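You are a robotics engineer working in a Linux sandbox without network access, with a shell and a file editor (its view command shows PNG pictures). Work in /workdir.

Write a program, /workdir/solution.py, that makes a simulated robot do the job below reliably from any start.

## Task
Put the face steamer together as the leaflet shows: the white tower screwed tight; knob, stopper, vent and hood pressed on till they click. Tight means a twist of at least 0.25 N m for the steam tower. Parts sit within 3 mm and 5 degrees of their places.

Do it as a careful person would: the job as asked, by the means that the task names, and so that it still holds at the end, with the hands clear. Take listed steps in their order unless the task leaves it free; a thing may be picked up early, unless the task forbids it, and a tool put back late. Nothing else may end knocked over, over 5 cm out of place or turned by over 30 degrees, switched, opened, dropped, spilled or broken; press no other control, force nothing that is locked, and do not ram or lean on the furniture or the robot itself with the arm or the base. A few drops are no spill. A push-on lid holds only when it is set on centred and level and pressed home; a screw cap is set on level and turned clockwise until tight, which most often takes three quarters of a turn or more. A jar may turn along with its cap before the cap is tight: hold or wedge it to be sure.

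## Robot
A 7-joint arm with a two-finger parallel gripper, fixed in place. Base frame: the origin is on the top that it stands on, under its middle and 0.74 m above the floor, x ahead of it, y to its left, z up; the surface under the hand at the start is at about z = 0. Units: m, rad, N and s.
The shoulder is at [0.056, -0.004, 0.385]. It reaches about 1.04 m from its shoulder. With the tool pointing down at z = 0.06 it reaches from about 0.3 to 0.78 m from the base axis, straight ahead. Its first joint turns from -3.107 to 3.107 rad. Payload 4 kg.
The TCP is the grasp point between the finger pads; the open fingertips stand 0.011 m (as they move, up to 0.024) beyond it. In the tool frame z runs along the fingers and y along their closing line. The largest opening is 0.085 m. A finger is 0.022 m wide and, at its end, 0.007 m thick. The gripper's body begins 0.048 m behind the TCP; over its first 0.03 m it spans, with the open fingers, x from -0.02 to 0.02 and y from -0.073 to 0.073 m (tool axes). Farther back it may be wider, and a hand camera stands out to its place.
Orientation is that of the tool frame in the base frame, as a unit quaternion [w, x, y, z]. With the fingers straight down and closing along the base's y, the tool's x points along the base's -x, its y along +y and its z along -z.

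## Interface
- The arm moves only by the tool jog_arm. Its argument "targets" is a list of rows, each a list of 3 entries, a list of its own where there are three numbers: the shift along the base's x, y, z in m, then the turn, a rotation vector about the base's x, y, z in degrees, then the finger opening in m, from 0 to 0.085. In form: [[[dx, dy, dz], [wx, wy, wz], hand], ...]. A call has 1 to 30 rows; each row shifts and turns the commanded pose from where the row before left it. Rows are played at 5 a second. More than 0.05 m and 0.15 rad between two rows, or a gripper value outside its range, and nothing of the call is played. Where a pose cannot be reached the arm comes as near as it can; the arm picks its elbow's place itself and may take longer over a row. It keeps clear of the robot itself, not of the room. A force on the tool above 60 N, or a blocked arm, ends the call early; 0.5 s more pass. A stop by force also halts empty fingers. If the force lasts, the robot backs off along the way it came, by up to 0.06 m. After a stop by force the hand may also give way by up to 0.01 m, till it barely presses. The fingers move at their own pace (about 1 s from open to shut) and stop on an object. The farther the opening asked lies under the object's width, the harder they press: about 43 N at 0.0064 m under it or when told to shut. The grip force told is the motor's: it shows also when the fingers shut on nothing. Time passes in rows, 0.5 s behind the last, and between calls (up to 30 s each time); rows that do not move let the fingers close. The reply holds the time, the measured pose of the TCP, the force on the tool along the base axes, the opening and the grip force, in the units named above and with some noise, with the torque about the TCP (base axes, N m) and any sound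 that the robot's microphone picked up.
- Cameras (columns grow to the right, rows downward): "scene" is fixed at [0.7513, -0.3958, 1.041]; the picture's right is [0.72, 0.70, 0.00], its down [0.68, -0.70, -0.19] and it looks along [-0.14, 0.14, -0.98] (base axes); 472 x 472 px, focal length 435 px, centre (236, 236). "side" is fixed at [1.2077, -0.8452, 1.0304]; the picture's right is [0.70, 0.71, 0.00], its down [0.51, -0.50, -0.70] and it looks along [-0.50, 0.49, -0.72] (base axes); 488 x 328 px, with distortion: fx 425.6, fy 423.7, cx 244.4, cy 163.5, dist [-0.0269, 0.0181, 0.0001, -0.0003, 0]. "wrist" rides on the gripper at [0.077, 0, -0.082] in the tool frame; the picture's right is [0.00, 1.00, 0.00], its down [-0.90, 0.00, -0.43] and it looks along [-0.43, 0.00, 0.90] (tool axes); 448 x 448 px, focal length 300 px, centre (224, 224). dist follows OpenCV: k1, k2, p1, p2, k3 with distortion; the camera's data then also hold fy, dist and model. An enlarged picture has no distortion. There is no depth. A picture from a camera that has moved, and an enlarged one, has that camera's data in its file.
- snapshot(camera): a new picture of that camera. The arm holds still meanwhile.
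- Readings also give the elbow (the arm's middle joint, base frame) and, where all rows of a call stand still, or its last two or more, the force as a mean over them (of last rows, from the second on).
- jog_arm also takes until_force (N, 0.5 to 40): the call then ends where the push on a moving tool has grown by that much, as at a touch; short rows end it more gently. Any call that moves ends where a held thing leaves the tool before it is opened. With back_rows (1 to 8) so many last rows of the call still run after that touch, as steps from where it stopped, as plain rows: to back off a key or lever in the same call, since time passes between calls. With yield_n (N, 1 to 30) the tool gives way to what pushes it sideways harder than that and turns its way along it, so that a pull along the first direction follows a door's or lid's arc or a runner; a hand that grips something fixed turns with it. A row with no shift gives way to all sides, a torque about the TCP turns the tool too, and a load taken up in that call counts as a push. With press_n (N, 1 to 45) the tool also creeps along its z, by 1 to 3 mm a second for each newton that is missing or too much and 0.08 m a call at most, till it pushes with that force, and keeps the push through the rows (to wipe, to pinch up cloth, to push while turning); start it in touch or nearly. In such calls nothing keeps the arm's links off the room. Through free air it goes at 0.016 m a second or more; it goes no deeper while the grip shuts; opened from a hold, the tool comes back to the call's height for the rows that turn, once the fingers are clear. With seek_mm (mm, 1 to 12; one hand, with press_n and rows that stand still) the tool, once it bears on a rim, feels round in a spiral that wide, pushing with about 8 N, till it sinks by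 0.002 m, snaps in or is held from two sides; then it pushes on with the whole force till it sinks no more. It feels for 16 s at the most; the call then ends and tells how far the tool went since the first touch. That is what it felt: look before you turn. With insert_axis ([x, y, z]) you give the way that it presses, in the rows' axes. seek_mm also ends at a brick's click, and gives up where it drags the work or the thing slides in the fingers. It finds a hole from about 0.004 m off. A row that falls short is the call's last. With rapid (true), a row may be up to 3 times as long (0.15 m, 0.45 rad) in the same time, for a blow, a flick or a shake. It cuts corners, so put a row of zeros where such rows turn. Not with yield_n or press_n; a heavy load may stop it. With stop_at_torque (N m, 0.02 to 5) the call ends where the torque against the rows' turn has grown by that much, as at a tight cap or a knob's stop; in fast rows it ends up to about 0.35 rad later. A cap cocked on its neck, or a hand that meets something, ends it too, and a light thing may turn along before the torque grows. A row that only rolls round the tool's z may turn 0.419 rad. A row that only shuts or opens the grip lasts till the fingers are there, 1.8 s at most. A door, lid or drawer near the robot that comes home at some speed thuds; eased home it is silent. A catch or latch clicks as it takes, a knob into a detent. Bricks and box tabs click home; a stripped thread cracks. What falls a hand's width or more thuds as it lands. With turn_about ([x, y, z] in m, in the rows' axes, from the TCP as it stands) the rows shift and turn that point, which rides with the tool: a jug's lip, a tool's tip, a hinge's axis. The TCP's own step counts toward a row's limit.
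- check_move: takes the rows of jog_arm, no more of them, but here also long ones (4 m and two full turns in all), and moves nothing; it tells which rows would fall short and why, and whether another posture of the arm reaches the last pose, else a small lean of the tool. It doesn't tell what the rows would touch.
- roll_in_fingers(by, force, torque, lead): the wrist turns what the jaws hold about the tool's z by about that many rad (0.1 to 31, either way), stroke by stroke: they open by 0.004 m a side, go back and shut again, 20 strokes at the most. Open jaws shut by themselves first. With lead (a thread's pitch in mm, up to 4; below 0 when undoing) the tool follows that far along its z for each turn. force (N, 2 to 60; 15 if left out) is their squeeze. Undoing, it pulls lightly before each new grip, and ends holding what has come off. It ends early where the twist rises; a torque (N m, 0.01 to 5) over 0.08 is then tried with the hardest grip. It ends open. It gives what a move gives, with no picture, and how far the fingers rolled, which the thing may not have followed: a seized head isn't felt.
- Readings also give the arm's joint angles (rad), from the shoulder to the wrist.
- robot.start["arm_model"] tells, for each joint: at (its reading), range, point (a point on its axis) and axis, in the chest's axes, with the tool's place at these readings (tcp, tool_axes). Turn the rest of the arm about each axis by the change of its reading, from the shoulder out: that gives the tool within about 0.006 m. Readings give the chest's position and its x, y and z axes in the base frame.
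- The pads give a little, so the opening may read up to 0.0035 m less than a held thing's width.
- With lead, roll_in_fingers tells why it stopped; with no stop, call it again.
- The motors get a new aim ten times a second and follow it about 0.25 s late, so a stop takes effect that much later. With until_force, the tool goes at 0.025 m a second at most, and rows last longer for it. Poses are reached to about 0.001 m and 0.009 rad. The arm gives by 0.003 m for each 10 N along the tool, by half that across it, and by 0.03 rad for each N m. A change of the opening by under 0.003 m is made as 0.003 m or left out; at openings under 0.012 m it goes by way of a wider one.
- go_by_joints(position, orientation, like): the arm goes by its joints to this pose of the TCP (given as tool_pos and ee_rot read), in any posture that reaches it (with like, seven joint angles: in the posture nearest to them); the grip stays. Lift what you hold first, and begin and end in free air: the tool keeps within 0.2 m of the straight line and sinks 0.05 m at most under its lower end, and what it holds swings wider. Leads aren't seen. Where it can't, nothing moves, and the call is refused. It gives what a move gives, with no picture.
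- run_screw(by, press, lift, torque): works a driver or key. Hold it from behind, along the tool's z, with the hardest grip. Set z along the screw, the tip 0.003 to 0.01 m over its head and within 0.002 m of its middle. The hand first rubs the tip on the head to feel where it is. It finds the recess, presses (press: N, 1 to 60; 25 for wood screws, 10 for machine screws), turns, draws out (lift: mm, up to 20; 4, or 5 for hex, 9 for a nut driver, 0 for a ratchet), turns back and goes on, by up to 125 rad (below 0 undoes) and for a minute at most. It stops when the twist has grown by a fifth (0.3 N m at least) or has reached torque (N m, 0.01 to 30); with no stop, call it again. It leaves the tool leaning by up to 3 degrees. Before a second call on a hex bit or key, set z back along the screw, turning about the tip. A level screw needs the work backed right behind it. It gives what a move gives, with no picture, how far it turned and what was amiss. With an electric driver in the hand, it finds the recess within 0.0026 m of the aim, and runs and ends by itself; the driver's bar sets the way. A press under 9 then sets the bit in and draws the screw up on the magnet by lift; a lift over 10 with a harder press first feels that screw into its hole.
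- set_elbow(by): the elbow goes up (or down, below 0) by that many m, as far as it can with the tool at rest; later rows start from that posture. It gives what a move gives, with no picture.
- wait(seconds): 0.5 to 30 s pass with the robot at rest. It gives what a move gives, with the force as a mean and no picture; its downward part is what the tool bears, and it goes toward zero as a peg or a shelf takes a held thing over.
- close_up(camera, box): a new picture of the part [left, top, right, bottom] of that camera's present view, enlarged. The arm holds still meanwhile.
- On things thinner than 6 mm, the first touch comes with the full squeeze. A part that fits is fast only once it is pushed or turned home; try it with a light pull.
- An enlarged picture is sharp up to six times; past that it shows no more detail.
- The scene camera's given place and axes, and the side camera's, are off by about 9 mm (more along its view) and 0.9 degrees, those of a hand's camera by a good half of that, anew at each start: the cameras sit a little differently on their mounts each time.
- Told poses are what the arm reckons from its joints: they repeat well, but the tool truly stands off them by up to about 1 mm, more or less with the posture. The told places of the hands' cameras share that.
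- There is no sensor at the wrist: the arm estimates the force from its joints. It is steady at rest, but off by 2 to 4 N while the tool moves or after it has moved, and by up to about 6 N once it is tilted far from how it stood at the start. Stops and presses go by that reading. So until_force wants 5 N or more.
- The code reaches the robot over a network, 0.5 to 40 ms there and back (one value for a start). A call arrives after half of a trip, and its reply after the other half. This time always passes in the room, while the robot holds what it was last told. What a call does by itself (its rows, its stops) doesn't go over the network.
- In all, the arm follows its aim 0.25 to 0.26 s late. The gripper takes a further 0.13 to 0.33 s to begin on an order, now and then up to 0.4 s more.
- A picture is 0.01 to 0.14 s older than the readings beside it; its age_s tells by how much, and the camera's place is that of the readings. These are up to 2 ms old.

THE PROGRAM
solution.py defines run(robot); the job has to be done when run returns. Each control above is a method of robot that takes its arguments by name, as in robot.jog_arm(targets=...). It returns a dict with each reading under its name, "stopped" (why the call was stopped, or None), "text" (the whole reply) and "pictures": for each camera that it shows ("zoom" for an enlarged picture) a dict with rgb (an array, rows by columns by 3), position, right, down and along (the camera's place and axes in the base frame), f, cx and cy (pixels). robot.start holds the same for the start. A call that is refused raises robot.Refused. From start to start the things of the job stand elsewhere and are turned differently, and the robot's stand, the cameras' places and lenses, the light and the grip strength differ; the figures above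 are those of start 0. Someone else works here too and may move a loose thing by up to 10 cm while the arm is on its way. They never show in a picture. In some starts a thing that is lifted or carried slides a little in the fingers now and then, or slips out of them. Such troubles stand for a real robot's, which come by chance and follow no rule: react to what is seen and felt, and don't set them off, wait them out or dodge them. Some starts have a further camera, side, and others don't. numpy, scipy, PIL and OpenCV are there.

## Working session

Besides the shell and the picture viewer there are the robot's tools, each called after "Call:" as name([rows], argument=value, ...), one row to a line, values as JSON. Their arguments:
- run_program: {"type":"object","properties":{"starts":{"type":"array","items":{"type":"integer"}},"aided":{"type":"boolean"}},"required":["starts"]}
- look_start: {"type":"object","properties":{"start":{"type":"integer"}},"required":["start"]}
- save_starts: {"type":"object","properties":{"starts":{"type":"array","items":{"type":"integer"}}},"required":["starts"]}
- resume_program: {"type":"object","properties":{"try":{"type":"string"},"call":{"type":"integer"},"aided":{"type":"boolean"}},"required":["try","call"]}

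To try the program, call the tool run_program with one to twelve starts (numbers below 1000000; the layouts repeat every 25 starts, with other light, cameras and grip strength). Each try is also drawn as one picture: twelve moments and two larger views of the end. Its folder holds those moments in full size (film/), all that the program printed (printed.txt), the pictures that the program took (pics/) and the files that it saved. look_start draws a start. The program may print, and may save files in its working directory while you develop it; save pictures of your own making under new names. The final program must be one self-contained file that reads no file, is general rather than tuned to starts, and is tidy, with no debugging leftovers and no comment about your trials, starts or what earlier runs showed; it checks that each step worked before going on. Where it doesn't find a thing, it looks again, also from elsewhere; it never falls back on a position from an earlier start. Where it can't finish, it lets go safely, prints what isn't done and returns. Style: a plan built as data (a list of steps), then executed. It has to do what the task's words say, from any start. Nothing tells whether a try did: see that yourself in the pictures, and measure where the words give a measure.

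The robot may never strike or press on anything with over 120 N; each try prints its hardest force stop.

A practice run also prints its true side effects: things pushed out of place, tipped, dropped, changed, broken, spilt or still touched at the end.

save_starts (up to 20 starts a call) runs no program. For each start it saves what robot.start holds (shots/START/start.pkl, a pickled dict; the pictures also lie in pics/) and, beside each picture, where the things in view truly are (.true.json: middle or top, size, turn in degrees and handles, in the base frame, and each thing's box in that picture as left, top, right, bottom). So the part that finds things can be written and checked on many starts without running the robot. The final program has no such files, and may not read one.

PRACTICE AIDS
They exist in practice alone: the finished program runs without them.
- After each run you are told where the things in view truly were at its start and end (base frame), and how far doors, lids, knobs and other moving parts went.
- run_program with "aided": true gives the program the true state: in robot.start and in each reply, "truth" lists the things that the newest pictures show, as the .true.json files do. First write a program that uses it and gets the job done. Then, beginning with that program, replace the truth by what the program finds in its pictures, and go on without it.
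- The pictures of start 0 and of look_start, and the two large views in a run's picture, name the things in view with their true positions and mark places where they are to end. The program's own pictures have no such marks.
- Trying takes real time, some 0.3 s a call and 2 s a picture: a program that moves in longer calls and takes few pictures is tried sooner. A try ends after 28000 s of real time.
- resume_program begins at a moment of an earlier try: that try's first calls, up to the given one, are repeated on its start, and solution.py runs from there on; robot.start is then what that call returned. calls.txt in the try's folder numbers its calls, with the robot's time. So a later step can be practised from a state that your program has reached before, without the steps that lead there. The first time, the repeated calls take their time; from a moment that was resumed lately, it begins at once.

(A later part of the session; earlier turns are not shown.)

```bash
cd /workdir; ls; ls w w/src; cat w/src/1_geometry.py w/src/2_shapes.py
```

```text
pics
runs
shots
solution.py
start0
w
w:
a.png
b.png
cal0.py
cal1.py
cal2.py
lib0.py
mont.py
src
t.py
vis0.py
x8.pkl
x8b.pkl
yaw

w/src:
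1_geometry.py
2_shapes.py
3_vision.py
4_arm.py
"""Put the face steamer together as its leaflet shows.

The things are found by matching models of their shapes to the edges and colours in the pictures.
Grasps and paths are chosen against those models, and PLAN lists the leaflet's steps.
Lengths are in metres, except in the tables of shapes, which are in millimetres.
"""
import itertools
from collections import namedtuple
from functools import lru_cache

import cv2
import numpy as np
from scipy.spatial.transform import Rotation

MM = 0.001
DEG = np.pi / 180
UP = np.array([0.0, 0.0, 1.0])


class Setback(Exception):
    """Something did not work as planned; the step may be tried again."""


# ------------------------------------------------------------------------------------- geometry

def norm(v):
    return np.linalg.norm(v, axis=-1)


def unit(v):
    return v / np.maximum(norm(v), 1e-12)[..., None]


def wrap(angle):
    return (angle + np.pi) % (2 * np.pi) - np.pi


def turn(vector):
    return Rotation.from_rotvec(vector).as_matrix()


def turn_between(R_from, R_to):
    return Rotation.from_matrix(R_to @ R_from.T).as_rotvec()


def about_z(angle):
    c, s = np.cos(angle), np.sin(angle)
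    return np.array([[c, -s, 0], [s, c, 0], [0, 0, 1]])


def about_y(angle):
    c, s = np.cos(angle), np.sin(angle)
    return np.array([[c, 0, s], [0, 1, 0], [-s, 0, c]])


def swing_to(axis):
    """The shortest turn, as a rotation vector, that takes the z axis to this one."""
    side = np.cross(UP, axis)
    return unit(side) * np.arctan2(norm(side), axis[2])


class Pose(namedtuple("Pose", "p R")):
    """A place and an orientation."""

    def out(self, points):
        return points @ self.R.T + self.p

    def into(self, points):
        return (points - self.p) @ self.R

    def times(self, other):
        return Pose(self.out(other.p), self.R @ other.R)

    def inverse(self):
        return Pose(-self.p @ self.R, self.R.T)

    def shifted(self, shift):
        return Pose(self.p + shift, self.R)

    def turned(self, vector, centre):
        R = turn(vector)
        return Pose(centre + R @ (self.p - centre), R @ self.R)


def sample(image, u, v):
    """The image's interpolated values at columns u and rows v."""
    shape, count = u.shape + image.shape[2:], u.size
    if count == 0:
        return np.zeros(shape, np.float32)
    width = min(count, 4096)
    maps = [np.resize(a.astype(np.float32), (-(-count // width), width)) for a in (u, v)]
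    values = cv2.remap(image, *maps, cv2.INTER_LINEAR, borderMode=cv2.BORDER_REPLICATE)
    return values.reshape((-1,) + image.shape[2:])[:count].reshape(shape)


def box_distance(points, centre, half):
    over = np.abs(points - centre) - half
    return norm(np.maximum(over, 0)) + np.minimum(over.max(-1), 0)


def line_points(a, b, step):
    """Points along a straight edge, and its direction at each."""
    count = max(1, int(norm(b - a) / step))
    share = (np.arange(count)[:, None] + 0.5) / count
    return a + (b - a) * share, np.tile(unit(b - a), (count, 1))


def ring_points(radius, height, step):
    """Points round a level circle, and its direction at each."""
    angle = np.linspace(0, 2 * np.pi, max(8, int(2 * np.pi * radius / step)), endpoint=False)
    c, s = np.cos(angle), np.sin(angle)
    return np.stack([radius * c, radius * s, 0 * c + height], 1), np.stack([-s, c, 0 * c], 1)


def joined(pieces):
    return tuple(np.vstack(column) for column in zip(*pieces))


class Lathe:
    """A round shape: a (radius, height) profile, listed anticlockwise, and lines painted on it."""

    CELL = 0.00025
    RIM = 0.004

    def __init__(self, profile, lines=()):
        start = np.array(profile, float) * MM
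        end = np.roll(start, -1, 0)
        normal = unit(end - start)[:, ::-1] * [1, -1]
        sharp = ((normal * np.roll(normal, 1, 0)).sum(1) < 0.9) & (start[:, 0] > 0)
        self.rings = np.vstack([start[sharp], np.reshape(lines, (-1, 2)) * MM])
        self.walls = [wall for wall in zip(start, end, normal) if wall[0][0] + wall[1][0] > 0]
        self.radius, self.height = start.max(0)
        self.centre = UP * self.height / 2
        self.size = np.hypot(self.radius, self.height / 2)
        self.field = self.distance_field()
        rings = [ring_points(*a + (b - a) * t, 0.005)[0] for a, b, _ in self.walls
                 for t in np.arange(0, 1, 0.005 / norm(b - a))]
        self.skin = np.vstack(rings)

    def distance_field(self):
        r, z = np.meshgrid(np.arange(0, self.radius + self.RIM, self.CELL),
                           np.arange(-self.RIM, self.height + self.RIM, self.CELL))
        grid = np.stack([r, z], -1)
        distance, inside = np.ones(r.shape), np.zeros(r.shape, bool)
        for a, b, _ in self.walls:
            share = np.clip((grid - a) @ (b - a) / norm(b - a) ** 2, 0, 1)
            distance = np.minimum(distance, norm(grid - a - share[..., None] * (b - a)))
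            if a[1] != b[1]:
                crossing = a[0] + (z - a[1]) / (b[1] - a[1]) * (b[0] - a[0])
                inside ^= ((a[1] > z) != (b[1] > z)) & (r < crossing)
        return np.where(inside, -distance, distance).astype(np.float32)

    def distance(self, points):
        u = np.hypot(points[..., 0], points[..., 1]) / self.CELL
        v = (points[..., 2] + self.RIM) / self.CELL
        near_u, near_v = np.minimum(u, self.field.shape[1] - 1), np.clip(v, 0, len(self.field) - 1)
        return sample(self.field, near_u, near_v) + np.hypot(u - near_u, v - near_v) * self.CELL

    def outline(self, eye, step):
        """Points and directions of the edges that can show to an eye at this place."""
        pieces = [ring_points(r, z, step) for r, z in self.rings]
        away, side = max(np.hypot(eye[0], eye[1]), 1e-6), np.arctan2(eye[1], eye[0])
        for a, b, normal in self.walls:
            if normal[0] > 0.05 and norm(b - a) > step:
                cosine = (a[0] - normal[1] * (eye[2] - a[1]) / normal[0]) / away
                for sign in (-1, 1) if abs(cosine) < 1 else ():
                    plane = np.array([about_z(side + sign * np.arccos(cosine))[:, 0], UP])
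                    pieces.append(line_points(a @ plane, b @ plane, step))
        return joined(pieces)


# ------------------------------------------------------------------------------------- the things

class SteamerBase:
    """A rounded box with the boiler's neck, the knob's shaft and the tank's well on top."""

    NECK = np.array([-42, 8, 52]) * MM
    SHAFT = np.array([8, -37, 52]) * MM
    WELL = np.array([50, 12, 28]) * MM
    ROUNDING = 0.0063
    MIDDLE = np.array([0, 0, 26.7]) * MM
    CORE = np.array([92.2, 56.2, 25.3]) * MM - ROUNDING
    centre, size, radius, height = MIDDLE, 0.11, 0.108, 0.072

    def __init__(self):
        self.fittings = [
            (self.NECK, Lathe([(16.4, 0), (21.2, 0), (21.2, 18.5), (19.7, 20), (17.9, 20),
                               (16.4, 18.5)])),
            (self.SHAFT, Lathe([(0, 0), (11.3, 0), (11.3, 0.9), (10.7, 1.5), (3, 1.5), (3, 9.5),
                                (2.2, 10.3), (0, 10.3)]))]
        self.hollows = [
            (self.WELL, Lathe([(0, 0), (25.6, 0), (25.6, 22.5), (27.1, 24), (27.1, 27), (0, 27)])),
            (self.NECK - UP * 0.02, Lathe([(0, 0), (16.4, 0), (16.4, 23), (0, 23)]))]

    def distance(self, points):
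        distance = box_distance(points, self.MIDDLE, self.CORE) - self.ROUNDING
        for place, hollow in self.hollows:
            distance = np.maximum(distance, -hollow.distance(points - place))
        for place, fitting in self.fittings:
            distance = np.minimum(distance, fitting.distance(points - place))
        return distance

    def outline(self, eye, step):
        pieces = []
        for place, fitting in self.fittings:
            points, directions = fitting.outline(eye - place, step)
            pieces.append((points + place, directions))
        for radius, height in self.hollows[0][1].rings[:3]:
            points, directions = ring_points(radius, height, step)
            pieces.append((points + self.WELL, directions))
        axes = np.eye(3)
        for i, a, b, sign in itertools.product(range(3), (-1, 1), (-1, 1), (-1, 1)):
            u, v, along = axes[i - 1] * a, axes[i - 2] * b, axes[i] * self.CORE
            middle = self.MIDDLE + (u + v) * self.CORE
            sight = (eye - middle) * (1 - axes[i])
            sine = min(1, self.ROUNDING / norm(sight))
            normal = unit(sight) * sine + sign * np.cross(axes[i], unit(sight)) * np.sqrt(1 - sine ** 2)
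            if normal @ u >= 0 and normal @ v >= 0:
                middle = middle + normal * self.ROUNDING
                pieces.append(line_points(middle - along, middle + along, step))
        return joined(pieces)


class Leaflet:
    """A card on a folded stand. It faces -y, and the wall is behind it."""

    HALF_WIDTH, HALF_DEPTH = 0.21, 0.0965
    centre, size, radius, height = UP * 0.133, 0.27, 0.23, 0.265
    FACE = unit(np.array([0, -0.265, 0.186]))

    def distance(self, points):
        x, y, z = np.moveaxis(points, -1, 0)
        front = (points + [0, self.HALF_DEPTH, 0]) @ self.FACE
        card = np.max([np.abs(x) - self.HALF_WIDTH, front, z - self.height, -y - self.HALF_DEPTH], 0)
        return np.minimum(card, self.HALF_DEPTH + 0.01 - y)


SHAPES = {
    "base": SteamerBase(),
    "leaflet": Leaflet(),
    "knob": Lathe([(0, 6), (3.2, 6), (3.2, 0), (12.6, 0), (12.6, 15.9), (0, 15.9)],
                  [(6.7, 15.9), (7.9, 15.9)]),
    "filter": Lathe([(0, 0), (15.3, 0), (16, 0.7), (16, 33.3), (6, 33.3), (6, 56.8), (4.8, 58),
                     (0, 58)], [(16, 29.9)]),
    "seal": Lathe([(21.5, 0.9), (22.4, 0), (26.3, 0), (27.1, 0.8), (27.1, 7.2), (26.3, 8),
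                   (22.4, 8), (21.5, 7.1)]),
    "tower": Lathe([(22.3, 0), (26.8, 0), (26.8, 62), (22, 62), (22, 74), (18.2, 74), (17, 72.8),
                    (17, 56), (22.3, 56)], [(26.8, 16.4)]),
    "cup": Lathe([(0, 0), (15.8, 0), (16.4, 0.6), (16.4, 22.2), (20.1, 22.2), (20.1, 29.9),
                  (14.5, 29.9), (13.2, 28.6), (13.2, 4), (0, 4)]),
    "wick": Lathe([(0, 0), (11.4, 0), (12.6, 1.2), (12.6, 34.8), (11.4, 36), (0, 36)]),
    "tank": Lathe([(0, 0), (24, 0), (25.2, 1.2), (25.2, 73.3), (21.6, 80.5), (13.2, 83.3),
                   (13.2, 92), (10.8, 92), (10.8, 60), (0, 60)]),
    "stopper": Lathe([(0, 0), (9.8, 0), (10.6, 0.8), (10.6, 9), (15, 9), (15, 18.5), (13.6, 19.9),
                      (0, 19.9)]),
    "vent": Lathe([(22.4, 0), (29, 0), (29, 3), (25.4, 3), (25.4, 34), (24.4, 35), (0, 35), (0, 32),
                   (22.4, 32)]),
    "hood": Lathe([(26, 0), (29.2, 0), (29.2, 13.8), (53.2, 54), (53.2, 65.1), (52.3, 66),
                   (50.2, 66), (50.2, 53.8), (26, 13.8)]),
}

# How a part is held: the width between the pads, the band of heights that they bear on, how far
# down the fingertips may go when the part is to be fitted, and the pads' distance from its axis.
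Hold = namedtuple("Hold", "width low high fitting offset")
HOLDS = {name: Hold(*np.array(values) * MM) for name, values in {
    "knob": (25.6, 2.5, 16, 3, 0),
    "filter": (12, 35, 58, 42, 0),
    "seal": (54, 1.8, 8, 1.8, 0),
    "tower": (53.6, 28, 62, 32, 0),
    "cup": (40, 14, 30, 23.5, 0),
    "wick": (25, 10, 34, 27.5, 0),
    "tank": (50.4, 42, 73, 48, 0),
    "stopper": (30, 5, 18, 10.5, 0),
    "vent": (50.6, 7, 33, 10, 0),
    "hood": (4, 55, 66, 55, 51.3),
}.items()}


class Thing:
    """A shape at a pose."""

    def __init__(self, name, pose):
        self.name, self.shape, self.pose = name, SHAPES[name], pose

    @property
    def centre(self):
        return self.pose.out(self.shape.centre)

    @property
    def tilt(self):
        return np.arccos(np.clip(self.pose.R[2, 2], -1, 1))

    def distance(self, points):
        return self.shape.distance(self.pose.into(points))


# ------------------------------------------------------------------------------------- the robot

SHOULDER = np.array([0.06, 0.0, 0.385])
UPPER_ARM, FOREARM, WRIST_TO_TCP = 0.4208, 0.3143, 0.3095
WRIST_RANGE = (0.256, 0.722)
STAND = (np.array([-0.09, 0.0, 0.0]), np.array([0.215, 0.125, 0.1]))
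CAMERA = Pose(np.array([0.077, 0.0, -0.082]),
              np.column_stack([[0, 1, 0], unit(np.array([-0.903, 0, -0.43])),
                               unit(np.array([-0.43, 0, 0.903]))]))
FINGERS_DOWN = np.diag([1.0, -1.0, -1.0])
OPEN = 0.085


def fingertip(gap):
    """How far the fingertips stand beyond the TCP."""
    return np.interp(gap / MM, (0, 12, 25, 40, 55, 70, 85),
                     (23.9, 24.1, 23.7, 22.3, 19.8, 16.2, 10.8)) * MM


@lru_cache(None)
def hand_boxes(gap_mm):
    """The hand as boxes (centre, half size) in the tool frame; the first four are the fingers."""
    y, z = gap_mm / 2, fingertip(gap_mm * MM) / MM
    paired = [(11, y, y + 7, z - 38, z), (7.5, y + 7, y + 14, z - 46, z - 6),
              (18, y + 1, y + 14, z - 50, z - 38), (14, y + 14, y + 32, z - 60, z - 41)]
    spans = [((-x, x), sorted((s * y0, s * y1)), (z0, z1))
             for x, y0, y1, z0, z1 in paired for s in (-1, 1)]
    spans += [((-20, 20), (-70, 70), (-96, -48)), ((-38, 38), (-38, 38), (-160, -97)),
              ((36, 97), (-16, 16), (-120, -80)), ((-56, -32), (-18, 18), (-121, -81)),
              ((30, 78), (-50, 50), (-172, -133)), ((-42, 42), (-42, 42), (-350, -160))]
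    spans = np.array(spans) * MM
    return list(zip(spans.mean(2), (spans[..., 1] - spans[..., 0]) / 2))


@lru_cache(None)
def hand_skin(gap_mm):
    """Points on the hand's surface, and for each whether it lies on a finger."""
    points, on_finger = [], []
    for index, (centre, half) in enumerate(hand_boxes(gap_mm)):
        step = 0.008 if index < 4 else 0.014 if index < 9 else 0.025
        sides = [np.linspace(-1, 1, int(np.ceil(2 * h / step)) + 1) for h in half]
        grid = np.array(list(itertools.product(*sides)))
        points.append(centre + half * grid[np.abs(grid).max(1) == 1])
        on_finger += [index < 4] * len(points[-1])
    return np.vstack(points), np.array(on_finger)


def bearing(point):
    """The direction of a point as seen from the arm's first joint."""
    return np.arctan2(point[1] - SHOULDER[1], point[0] - SHOULDER[0])


def tool_axes(heading, lean=0.0):
    """The tool with its camera on the side of this heading and the fingers leaning that way."""
    return about_z(heading) @ about_y(-lean) @ FINGERS_DOWN


def posture(tool):
    """The joint angles that reach this pose with the elbow up, or None."""
    wrist = tool.p - WRIST_TO_TCP * tool.R[:, 2] - SHOULDER
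    span = norm(wrist)
    if not WRIST_RANGE[0] <= span <= WRIST_RANGE[1]:
        return None
    first = np.arctan2(wrist[1], wrist[0])
    elbow = np.arccos((span ** 2 - UPPER_ARM ** 2 - FOREARM ** 2) / (2 * UPPER_ARM * FOREARM))
    second = (np.arctan2(norm(wrist[:2]), wrist[2])
              - np.arctan2(FOREARM * np.sin(elbow), UPPER_ARM + FOREARM * np.cos(elbow)))
    rest = (about_z(first) @ about_y(second + elbow)).T @ tool.R @ about_z(np.pi)
    roll = np.arctan(rest[1, 2] / (rest[0, 2] + 1e-9)) if norm(rest[:2, 2]) > 0.02 else 0.0
    rest = about_z(-roll) @ rest
    bend = np.arctan2(rest[0, 2], rest[2, 2])
    twist = -np.arctan2(rest[1, 0], rest[1, 1])
    if abs(bend) > 1.92 or abs(twist) > 2.75:
        return None
    return np.array([first, second, 0, elbow, -roll, bend, twist])


def to_polar(tool):
    """A pose as bearing, radius, height, lean (two numbers) and twist, which blend well on a path."""
    side = bearing(tool.p)
    R = about_z(-side) @ tool.R @ FINGERS_DOWN
    lean = swing_to(R[:, 2])
    twist = turn(-lean) @ R
    return np.array([side, norm((tool.p - SHOULDER)[:2]), tool.p[2], lean[0], lean[1],
                     np.arctan2(twist[1, 0], twist[0, 0])])


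def from_polar(polar):
    """The pose for these polar numbers, drawn in or pushed out as far as the arm's reach demands."""
    side, radius, height, lean_x, lean_y, twist = polar
    R = turn([lean_x, lean_y, 0]) @ about_z(twist) @ FINGERS_DOWN
    back = WRIST_TO_TCP * R[:, 2]
    across = back[1] ** 2 + (height - back[2] - SHOULDER[2]) ** 2
    near, far = (back[0] + np.sqrt(max(span ** 2 - across, 0.1 ** 2))
                 for span in (WRIST_RANGE[0] + 1e-5, WRIST_RANGE[1] - 1e-5))
    place = about_z(side) @ [np.clip(radius, near, far), 0, height] + SHOULDER * [1, 1, 0]
    return Pose(place, about_z(side) @ R)
```

```bash
cd /workdir; cat w/src/3_vision.py w/src/4_arm.py
```

```text
# ------------------------------------------------------------------------------------- vision

class View:
    """A picture and its camera. `mount` holds the camera's offset from its told pose."""

    def __init__(self, picture, mount, gap=None):
        self.rgb, self.f, self.mount, self.gap = picture["rgb"], picture["f"], mount, gap
        self.middle = np.array([picture["cx"], picture["cy"]]) - 0.5
        axes = np.column_stack([picture[key] for key in ("right", "down", "along")])
        self.told = Pose(np.array(picture["position"]), Rotation.from_matrix(axes).as_matrix())
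        self.tool = None if gap is None else self.told.times(CAMERA.inverse())
        self.gradients = {}

    @property
    def eye(self):
        return self.told.times(Pose(self.mount[:3], turn(self.mount[3:])))

    def project(self, points):
        local = self.eye.into(points)
        return self.middle + self.f * local[..., :2] / np.maximum(local[..., 2:], 1e-3)

    def at_height(self, pixels, height):
        """Where the rays through these pixels come down to this height."""
        eye = self.eye
        flat = (pixels - self.middle) / self.f
        rays = np.concatenate([flat, np.ones_like(flat[..., :1])], -1) @ eye.R.T
        return eye.p + rays * (height - eye.p[2]) / np.minimum(rays[..., 2:], -1e-3)

    def shows(self, pixels, border=3):
        return ((pixels > border) & (pixels < np.array(self.rgb.shape[1::-1]) - 1 - border)).all(-1)

    def pixel_size(self, point):
        return max(self.eye.into(point)[2], 0.02) / self.f

    def blur_for(self, length, point):
        """The blur, in pixels, for matching edges to about this length at this point."""
        return 2 ** (round(2 * np.log2(max(1.0, length / self.pixel_size(point)))) / 2)

    def normals(self, points, directions):
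        along = unit(self.project(points + directions * 1e-4) - self.project(points))
        return along[..., ::-1] * [-1, 1]

    def edge_strength(self, pixels, normals, blur):
        """How surely (0 to 1) and how strongly an edge with this normal passes each pixel."""
        if blur not in self.gradients:
            light = np.log(self.rgb.astype(np.float32) + 20)
            band = cv2.GaussianBlur(light, (0, 0), blur) - cv2.GaussianBlur(light, (0, 0), 3 * blur)
            slopes = [cv2.Sobel(band, cv2.CV_32F, *order, scale=blur / 2) for order in ((1, 0), (0, 1))]
            self.gradients[blur] = slopes, max(0.025, 3 * np.median(np.abs(slopes[0][::3, ::3])))
        slopes, noise = self.gradients[blur]
        dx, dy = (sample(slope, pixels[..., 0], pixels[..., 1]) for slope in slopes)
        nx, ny = normals[..., :1].astype(np.float32), normals[..., 1:].astype(np.float32)
        strength = np.maximum(norm(dx * nx + dy * ny) - norm(dy * nx - dx * ny), 0) / 3 ** 0.5
        return strength ** 2 / (strength ** 2 + noise ** 2), strength

    def nearest_edges(self, pixels, normals, blur):
        """The offset along each normal to the most likely edge nearby, and a weight for it."""
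        steps = np.linspace(-3, 3, 13)
        probes = pixels[:, None] + normals[:, None] * steps[:, None] * blur
        sure, strength = self.edge_strength(probes, normals[:, None], blur)
        before, here, after = strength[:, :-2], strength[:, 1:-1], strength[:, 2:]
        peak = (here >= before) & (here > after)
        best = np.arange(len(pixels)), np.argmax(peak * here * np.exp(-steps[1:-1] ** 2 / 6), 1)
        between = (before - after)[best] / np.minimum((before - 2 * here + after)[best], -1e-9) / 4
        return (steps[1:-1][best[1]] + between * peak[best]) * blur, (peak * sure[:, 1:-1])[best]

    def unhidden(self, points, thing, others):
        """Which of a thing's points the camera sees past the thing itself, others and the hand."""
        eye = self.eye.p
        rays = unit(eye - points)[:, None]
        depths = np.r_[np.arange(0.0006, 0.004, 0.0008), np.arange(0.004, 2 * thing.shape.size, 0.003)]
        seen = thing.distance(points[:, None] + rays * depths[:, None]).min(1) > -0.00015
        for other in others:
            if other.name not in (thing.name, "leaflet"):
                nearest = (rays[:, 0] * (other.centre - points)).sum(1)
                passing = points + rays[:, 0] * np.maximum(nearest, 0)[:, None]
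                close = seen & (norm(passing - other.centre) < other.shape.size)
                depths = np.arange(-other.shape.size, other.shape.size, 0.003)
                depths = np.maximum(nearest[close, None] + depths, 0.002)
                probes = points[close, None] + rays[close] * depths[..., None]
                seen[close] = other.distance(probes).min(1) > 0.0004
        if self.tool is not None:
            seen &= ~self.behind_hand(points)
        return seen

    def behind_hand(self, points):
        start = self.tool.into(self.eye.p)
        ray = self.tool.into(points) - start + 1e-9
        hidden = np.zeros(len(points), bool)
        for centre, half in hand_boxes(round(self.gap / MM))[:9]:
            ends = [(centre + sign * (half + 0.001) - start) / ray for sign in (-1, 1)]
            enter, leave = np.minimum(*ends).max(1), np.maximum(*ends).min(1)
            hidden |= (enter < leave) & (enter < 1) & (leave > 0)
        return hidden

    def edges(self, thing, others, count):
        """Points on a thing's visible edges, their directions, and the share not hidden or cut off."""
        step = 20 * thing.shape.size / count
        points, directions = thing.shape.outline(thing.pose.into(self.eye.p), step)
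        points, directions = thing.pose.out(points), directions @ thing.pose.R.T
        seen = self.unhidden(points, thing, others) & self.shows(self.project(points))
        return points[seen], directions[seen], seen.sum() / count


def freedom(shift, spin=(0, 0, 0), axes=np.eye(3)):
    """How far a fit may be expected to shift (mm) and turn (degrees) a thing along these axes."""
    return np.kron(np.eye(2), axes) * np.r_[np.multiply(shift, MM), np.multiply(spin, DEG)]


ON_TABLE = freedom((10, 10, 0), (0, 0, 10))
COARSE, FINE = (0.002, 0.002, 0.001, 0.0005, 0.0005), (0.0005, 0.00025, 0.00025, 0.00025)


def refine(thing, views, others, free, lengths, mount_free=None):
    """Move a thing, and with mount_free the views' camera too, till its edges lie on the pictures'."""
    spread = np.zeros(6) if mount_free is None else mount_free
    total = np.zeros(12)
    for length in lengths:
        slopes, offsets, weights, blurs = [], [], [], []
        for view in views:
            points, directions, _ = view.edges(thing, others, 400)
            if len(points) < 10:
                continue
            eye, blur = view.eye, view.blur_for(length, thing.centre)
            normals = view.normals(points, directions)
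            offset, weight = view.nearest_edges(view.project(points), normals, blur)
            local = eye.into(points)
            pull = np.c_[normals, -(normals * local[:, :2]).sum(1) / local[:, 2]] * view.f / local[:, 2:]
            world = pull @ eye.R.T
            slopes.append(np.c_[np.c_[world, np.cross(points - thing.centre, world)] @ free,
                                -np.c_[pull, np.cross(local, pull)] * spread])
            offsets.append(offset)
            weights.append(weight)
            blurs.append(np.full(len(points), blur))
        if not slopes:
            return
        blur = np.concatenate(blurs)
        slope, offset = np.vstack(slopes) / blur[:, None], np.concatenate(offsets) / blur
        step = np.zeros(12)
        for _ in range(6):
            weight = 0.5 * np.concatenate(weights) / (1 + ((offset - slope @ step) / 0.7) ** 2)
            step = np.linalg.solve(slope.T @ (slope * weight[:, None]) + np.eye(12),
                                   slope.T @ (weight * offset) - total)
        total += step
        move = free @ step[:6]
        thing.pose = thing.pose.turned(move[3:], thing.centre).shifted(move[:3])
        views[0].mount += spread * step[6:]


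def edge_match(thing, view, others, length=0.0005):
    """The share of a thing's visible edges that the picture shows, and how much of it is in view."""
    points, directions, share = view.edges(thing, others, 300)
    if len(points) < 10:
        return 0.0, 0.0
    blur = view.blur_for(length, thing.centre)
    offset, weight = view.nearest_edges(view.project(points), view.normals(points, directions), blur)
    return (weight * np.exp(-(offset / blur) ** 2 / 2)).mean(), share


def best_shifts(thing, view, others, reach, step, axes=np.eye(3)[:2], count=3):
    """The shifts along two axes, within reach, at which a thing's edges match best, with scores."""
    points, directions, _ = view.edges(thing, others, 110)
    if len(points) < 10:
        return []
    line = np.arange(-int(reach / step), int(reach / step) + 1) * step
    shifts = np.stack(np.meshgrid(line, line), -1) @ axes
    pixels = view.project(points + shifts[:, :, None])
    blur = view.blur_for(0.6 * step, thing.centre)
    sure, strength = view.edge_strength(pixels, view.normals(points, directions), blur)
    scores = ((sure + strength / (strength + 0.2)) * view.shows(pixels)).mean(-1).astype(np.float32)
    peaks = np.argwhere(scores >= cv2.dilate(scores, np.ones((5, 5))))
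    peaks = sorted(map(tuple, peaks), key=lambda peak: -scores[peak])[:count]
    return [(scores[peak], shifts[peak]) for peak in peaks]


# ------------------------------------------------------------------------------------- the arm

def blend(start, end, step=0.04, angle=0.13):
    """Poses along the straight line from one pose to another, without the first."""
    shift, spin = end.p - start.p, turn_between(start.R, end.R)
    count = int(max(norm(shift) / step, norm(spin) / angle)) + 1
    return [Pose(start.p + shift * t, turn(spin * t) @ start.R) for t in np.arange(1, count + 1) / count]


def sweep(start, end):
    """Poses from one set of polar numbers to another, each a row's length at most from the last."""
    shares = np.linspace(0, 1, 13)
    poses = [from_polar(start + (end - start) * t) for t in shares]
    rows = np.cumsum([0] + [1e-6 + max(norm(b.p - a.p) / 0.036, norm(turn_between(a.R, b.R)) / 0.12)
                            for a, b in zip(poses, poses[1:])])
    marks = np.linspace(0, rows[-1], int(rows[-1]) + 2)[1:]
    return [from_polar(start + (end - start) * t) for t in np.interp(marks, rows, shares)]


class Arm:
    """The robot's controls. `aim` is the commanded pose, `tool` the measured one."""

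    def __init__(self, robot):
        self.robot, self.reading = robot, robot.start
        self.aim, self.grip = self.tool, min(OPEN, self.gap)
        self.mounts = {"wrist": np.zeros(6), "scene": np.zeros(6)}
        self.lenses = {name: robot.start["pictures"][name] for name in self.mounts}
        self.clicked = False

    @property
    def tool(self):
        w, x, y, z = self.reading["ee_rot"]
        return Pose(np.array(self.reading["tool_pos"]), Rotation.from_quat([x, y, z, w]).as_matrix())

    @property
    def gap(self):
        return self.reading["finger_gap"]

    @property
    def force(self):
        return np.array(self.reading["contact_force"])

    def call(self, control, **arguments):
        self.reading = getattr(self.robot, control)(**arguments)
        self.clicked |= "click" in self.reading["text"].lower()

    def follow(self, poses, **options):
        """Go through these poses; returns why the arm stopped early, or None."""
        poses = [pose for a, b in zip([self.aim] + poses, poses) for pose in blend(a, b, 0.049, 0.145)]
        for first in range(0, len(poses), 30):
            rows = []
            for pose in poses[first:first + 30]:
                rows.append([(pose.p - self.aim.p).tolist(),
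                             (turn_between(self.aim.R, pose.R) / DEG).tolist(), float(self.grip)])
                self.aim = pose
            self.call("jog_arm", targets=rows, **options)
            if self.reading["stopped"] or "press_n" in options:
                self.aim = self.tool
                return self.reading["stopped"]
        return None

    def move(self, poses):
        """Go through these poses in free air."""
        stopped = self.follow(poses)
        if not stopped and norm(self.tool.p - self.aim.p) > 0.003:
            stopped = self.follow([self.aim] * 2)
        if stopped or norm(self.tool.p - self.aim.p) > 0.005 or norm(turn_between(self.tool.R, self.aim.R)) > 0.06:
            self.aim = self.tool
            raise Setback(f"the arm did not get where it should ({stopped or 'it fell short'})")

    def shift(self, shift, step=0.03):
        self.move(blend(self.aim, self.aim.shifted(shift), step))

    def trim(self, goal, tries=3):
        """Correct the aim till the measured pose is the goal."""
        for _ in range(tries):
            shift, spin = goal.p - self.tool.p, turn_between(self.tool.R, goal.R)
            if norm(shift[:2]) < 0.00025 and abs(shift[2]) < 0.0006 and norm(spin) < 0.012:
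                break
            self.move(blend(self.aim, Pose(self.aim.p + shift, turn(spin) @ self.aim.R), 0.02))

    def feel(self, shift, force=8.0, step=0.002):
        """Move slowly till the tool meets something; returns whether it did."""
        return bool(self.follow(blend(self.aim, self.aim.shifted(shift), step), until_force=force))

    def press(self, force, rows=6, **options):
        """Push straight down with this force."""
        return self.follow([self.aim] * rows, press_n=force, insert_axis=[0, 0, -1], **options)

    def set_grip(self, gap):
        self.grip = float(np.clip(gap, 0, OPEN))
        self.follow([self.aim])

    def jump(self, goal):
        """Go to a pose by the joints, in the posture with the elbow up."""
        x, y, z, w = Rotation.from_matrix(goal.R).as_quat().tolist()
        self.call("go_by_joints", position=goal.p.tolist(), orientation=[w, x, y, z],
                  like=posture(goal).tolist())
        self.aim = self.tool

    def look(self, camera="wrist", at=None, size=None):
        """A new picture, if asked enlarged to show a ball of this size round that point."""
        mount, gap = self.mounts[camera], self.gap if camera == "wrist" else None
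        if at is None:
            return View(self.robot.snapshot(camera=camera)["pictures"][camera], mount, gap)
        whole = View(self.lenses[camera], mount)
        if camera == "wrist":
            whole.told = self.tool.times(CAMERA)
        extent = np.array(whole.rgb.shape[1::-1])
        half = np.clip(size / whole.pixel_size(at), extent.min() / 12, extent.min() / 2)
        middle = np.clip(whole.project(at), half, extent - half)
        reply = self.robot.close_up(camera=camera, box=np.r_[middle - half, middle + half].tolist())
        return View(reply["pictures"]["zoom"], mount, gap)
```

View /workdir/start0/pics/000_scene.png

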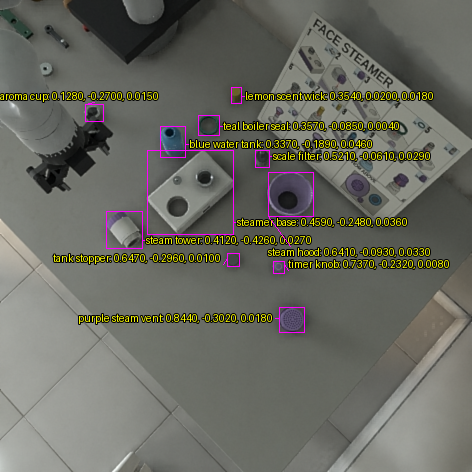

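```bash
cd /workdir; cat w/lib0.py | head -150; cat w/mont.py; cat shots/8/pics/*scene.true.json | head -60; ls shots/8/pics; ls runs; cat runs/004_start8/calls.txt | head -20
```

```text
import numpy as np, time, pickle
from scipy.spatial.transform import Rotation as Ro
def rot(q): return Ro.from_quat(list(q[1:])+[q[0]]).as_matrix()
def quat(R): q=Ro.from_matrix(R).as_quat(); return [q[3],q[0],q[1],q[2]]
def Rz(a): c,s=np.cos(a),np.sin(a); return np.array([[c,-s,0],[s,c,0],[0,0,1.]])
def Ry(a): c,s=np.cos(a),np.sin(a); return np.array([[c,0,s],[0,1,0],[-s,0,c]])
FLIP=np.diag([1.,-1,-1]); D=np.radians
def tool(h,lean=0): return Rz(h)@Ry(-lean)@FLIP
SH=np.array([0.06,0,0.385]); L1,L2,L3=0.4208,0.3143,0.3095
def wrap(a): return (a+np.pi)%(2*np.pi)-np.pi
def bearing(p): return np.arctan2(p[1],p[0]-0.06)
def ik(p,R):
    W=p-L3*R[:,2]-SH; d=np.linalg.norm(W)
    if not 0.25<d<0.73: return None
    q1=np.arctan2(W[1],W[0]); q4=np.arccos((d*d-L1*L1-L2*L2)/(2*L1*L2))
    q2=np.arctan2(np.hypot(W[0],W[1]),W[2])-np.arctan2(L2*np.sin(q4),L1+L2*np.cos(q4))
    M=(Rz(q1)@Ry(q2+q4)).T@R@Rz(np.pi)
    a,b,c=Ro.from_matrix(M).as_euler('ZYZ')
    if abs(a)>np.pi/2: a,b,c=wrap(a+np.pi),-b,wrap(c+np.pi)
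    return np.array([q1,q2,0,q4,-a,b,-c])
def split(p,R):
    b=bearing(p); M=Rz(-b)@R@FLIP; z=M[:,2]
    ax=np.cross([0,0,1],z); s=np.linalg.norm(ax); sw=ax/max(s,1e-9)*np.arctan2(s,z[2])
    T=Ro.from_rotvec(-sw).as_matrix()@M
    return np.array([b,np.hypot(p[0]-0.06,p[1]),p[2],sw[0],sw[1],np.arctan2(T[1,0],T[0,0])])
def join(v):
    return np.array([0.06+v[1]*np.cos(v[0]),v[1]*np.sin(v[0]),v[2]]), Rz(v[0])@Ro.from_rotvec([v[3],v[4],0]).as_matrix()@Rz(v[5])@FLIP
CAM=np.array([0.077,0,-0.082]); LOOK=np.array([-0.43,0,0.903])
class A:
    def __init__(s,robot):
        s.r=robot; s.last=robot.start; s.gap=min(0.085,robot.start['finger_gap']); s.T={}; s.log=[]; s.upd(robot.start); s.sync()
    def upd(s,r):
        s.T.update({t['name'].split()[-1]:t for t in r.get('truth',[])})
    def sync(s): s.cp,s.cR=s.p,s.R
    @property
    def p(s): return np.array(s.last['tool_pos'])
    @property
    def R(s): return rot(s.last['ee_rot'])
    def follow(s,poses,**k):
        for i in range(0,len(poses),30):
            rows=[]
            for p,R in poses[i:i+30]:
                rows.append([list(p-s.cp),list(Ro.from_matrix(R@s.cR.T).as_rotvec(degrees=True)),s.gap]); s.cp,s.cR=p,R
            s.last=s.r.jog_arm(targets=rows,**k); s.upd(s.last)
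            if s.last['stopped'] or (np.linalg.norm(s.p-s.cp)>0.004 and not k): s.show('SHORT'); s.sync(); break
        return s.last
    def line(s,p,R=None,gap=None,step=0.04,**k):
        if gap is not None: s.gap=gap
        d=np.array(p)-s.cp; w=Ro.from_matrix(R@s.cR.T).as_rotvec() if R is not None else np.zeros(3)
        n=int(max(1,np.ceil(np.linalg.norm(d)/step),np.ceil(np.linalg.norm(w)/0.14)))
        return s.follow([(s.cp+d*t,Ro.from_rotvec(w*t).as_matrix()@s.cR) for t in np.arange(1,n+1)/n],**k)
    def swing(s,p,R):
        a,b=split(s.cp,s.cR),split(np.array(p),R)
        P=[join(a+(b-a)*t) for t in np.linspace(0,1,41)]
        m=max(max(np.linalg.norm(u[0]-v[0])/0.045,Ro.from_matrix(u[1]@v[1].T).magnitude()/0.135) for u,v in zip(P,P[1:]))*40
        n=int(m)+1
        return s.follow([join(a+(b-a)*t) for t in np.arange(1,n+1)/n])
    def home(s,p,R):
        s.last=s.r.go_by_joints(position=list(p),orientation=quat(R),like=list(ik(np.array(p),R))); s.sync()
    def show(s,tag=''):
        l=s.last; std=('time_s','tool_pos','ee_rot','contact_force','wrist_torque','finger_gap','grip_force','joint','elbow','chest')
        print(tag,'t',l['time_s'],'p',l['tool_pos'],'F',l['contact_force'],'M',l['wrist_torque'],'gap',l['finger_gap'],l['grip_force'],'q',np.round(l['joint angles'],2),l['stopped'],[x for x in l['text'].split('\n') if not x.startswith(std)])
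    def pic(s,tag,box=None,cam='wrist'):
        r=s.r.snapshot(camera=cam) if box is None else s.r.close_up(camera=cam,box=[float(x) for x in box]); s.upd(r)
        P=list(r['pictures'].values())[0]; P=dict(P); P.update(tag=tag,cam=cam,p=s.p,R=s.R,gap=s.last['finger_gap'],truth=dict(s.T)); s.log.append(P); return P
    def zoom(s,tag,X,size,cam='wrist'):
        if cam=='wrist':
            c=s.R.T@(np.array(X)-s.p)-CAM; u=c[1]; v=c@np.array([-0.903,0,-0.43]); w=c@LOOK; f,cx,cy=299.5,224,224
        else:
            P=s.r.start['pictures'][cam]; c=np.array(X)-P['position']; u,v,w=c@P['right'],c@P['down'],c@P['along']; f,cx,cy=P['f'],P['cx'],P['cy']
        h=min(220,max(37,f*size/w)); x=np.clip(cx+f*u/w,h,2*cx-h); y=np.clip(cy+f*v/w,h,2*cy-h)
        return s.pic(tag,[x-h,y-h,x+h,y+h],cam)
    def save(s): pickle.dump(s.log,open('log.pkl','wb'))
import sys, numpy as np
from PIL import Image, ImageDraw
def mont(files,out,cols=3,scale=1.0,label=True):
    ims=[Image.open(f).convert('RGB') if isinstance(f,str) else Image.fromarray(f) for f in files]
    ims=[i.resize((int(i.width*scale),int(i.height*scale)),Image.LANCZOS) for i in ims]
    W=max(i.width for i in ims);H=max(i.height for i in ims)
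    rows=(len(ims)+cols-1)//cols
    M=Image.new('RGB',(W*cols,H*rows))
    for k,i in enumerate(ims):
        M.paste(i,((k%cols)*W,(k//cols)*H))
        if label: ImageDraw.Draw(M).text(((k%cols)*W+3,(k//cols)*H+3),'/'.join(files[k].split('/')[-3:]) if isinstance(files[k],str) else str(k),fill=(255,255,0))
    M.save(out)
if __name__=='__main__':
    mont(sys.argv[4:],sys.argv[1],int(sys.argv[2]),float(sys.argv[3]))
{"time_s": 0.0, "things": [{"name": "steamer base", "centre": [0.532, 0.111, 0.036], "size": [0.184, 0.112, 0.072], "yaw": -135.0, "tilt": 0, "foot_top_z": [0.0, 0.072], "box": [139, 179, 215, 256]}, {"name": "scale filter", "centre": [0.756, 0.123, 0.029], "size": [0.032, 0.032, 0.058], "yaw": 51.0, "tilt": 0, "foot_top_z": [0.0, 0.058], "box": [88, 223, 103, 238]}, {"name": "teal boiler seal", "centre": [0.594, 0.431, 0.004], "size": [0.054, 0.054, 0.008], "yaw": 135.0, "tilt": 0, "foot_top_z": [0.0, 0.008], "box": [151, 330, 173, 353]}, {"name": "aroma cup", "centre": [0.589, 0.309, 0.015], "size": [0.04, 0.04, 0.03], "yaw": 42.0, "tilt": 0, "foot_top_z": [0.0, 0.03], "box": [153, 284, 169, 300]}, {"name": "lemon scent wick", "centre": [0.675, 0.121, 0.018], "size": [0.025, 0.025, 0.036], "yaw": -15.0, "tilt": 0, "foot_top_z": [0.0, 0.036], "box": [120, 220, 132, 233]}, {"name": "blue water tank", "centre": [0.345, -0.03, 0.046], "size": [0.05, 0.05, 0.092], "yaw": -35.0, "tilt": 0, "foot_top_z": [0.0, 0.092], "box": [233, 148, 251, 176]}, {"name": "timer knob", "centre": [0.297, 0.067, 0.008], "size": [0.026, 0.026, 0.016], "yaw": 9.0, "tilt": 0, "foot_top_z": [0.0, 0.016], "box": [257, 192, 267, 202]}, {"name": "steam tower", "centre": [0.667, 0.229, 0.027], "size": [0.054, 0.054, 0.074], "yaw": -103.0, "tilt": 91, "foot_top_z": [-0.001, 0.054], "box":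 [116, 248, 141, 281]}, {"name": "purple steam vent", "centre": [0.582, -0.001, 0.018], "size": [0.058, 0.058, 0.035], "yaw": -63.0, "tilt": 0, "foot_top_z": [0.0, 0.035], "box": [148, 172, 170, 194]}, {"name": "steam hood", "centre": [0.401, 0.267, 0.033], "size": [0.106, 0.106, 0.066], "yaw": 41.0, "tilt": 0, "foot_top_z": [0.0, 0.066], "box": [211, 245, 253, 287]}, {"name": "tank stopper", "centre": [0.322, -0.176, 0.01], "size": [0.03, 0.03, 0.02], "yaw": 154.0, "tilt": 0, "foot_top_z": [0.0, 0.02], "box": [239, 116, 249, 127]}, {"name": "steamer leaflet", "centre": [0.576, -0.251, 0.133], "size": [0.42, 0.193, 0.265], "yaw": -131.0, "tilt": 0, "foot_top_z": [0.0, 0.265], "box": [62, 2, 224, 177]}]}000_scene.json
000_scene.png
000_scene.true.json
000_side.json
000_side.png
000_side.true.json
000_wrist.json
000_wrist.png
000_wrist.true.json
001_start0
003_start0
004_start8
005_start0
1 1.3 s jog_arm
2 9.8 s go_by_joints
3 11.4 s jog_arm
4 11.4 s snapshot
5 11.4 s close_up
6 13.9 s jog_arm
7 13.9 s snapshot
8 13.9 s close_up
9 16.5 s jog_arm
10 16.5 s snapshot
11 16.5 s close_up
12 19.0 s jog_arm
13 19.0 s snapshot
14 19.1 s close_up
15 21.6 s jog_arm
16 21.6 s snapshot
17 21.6 s close_up
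18 24.5 s jog_arm
19 24.5 s snapshot
20 24.6 s close_up
```

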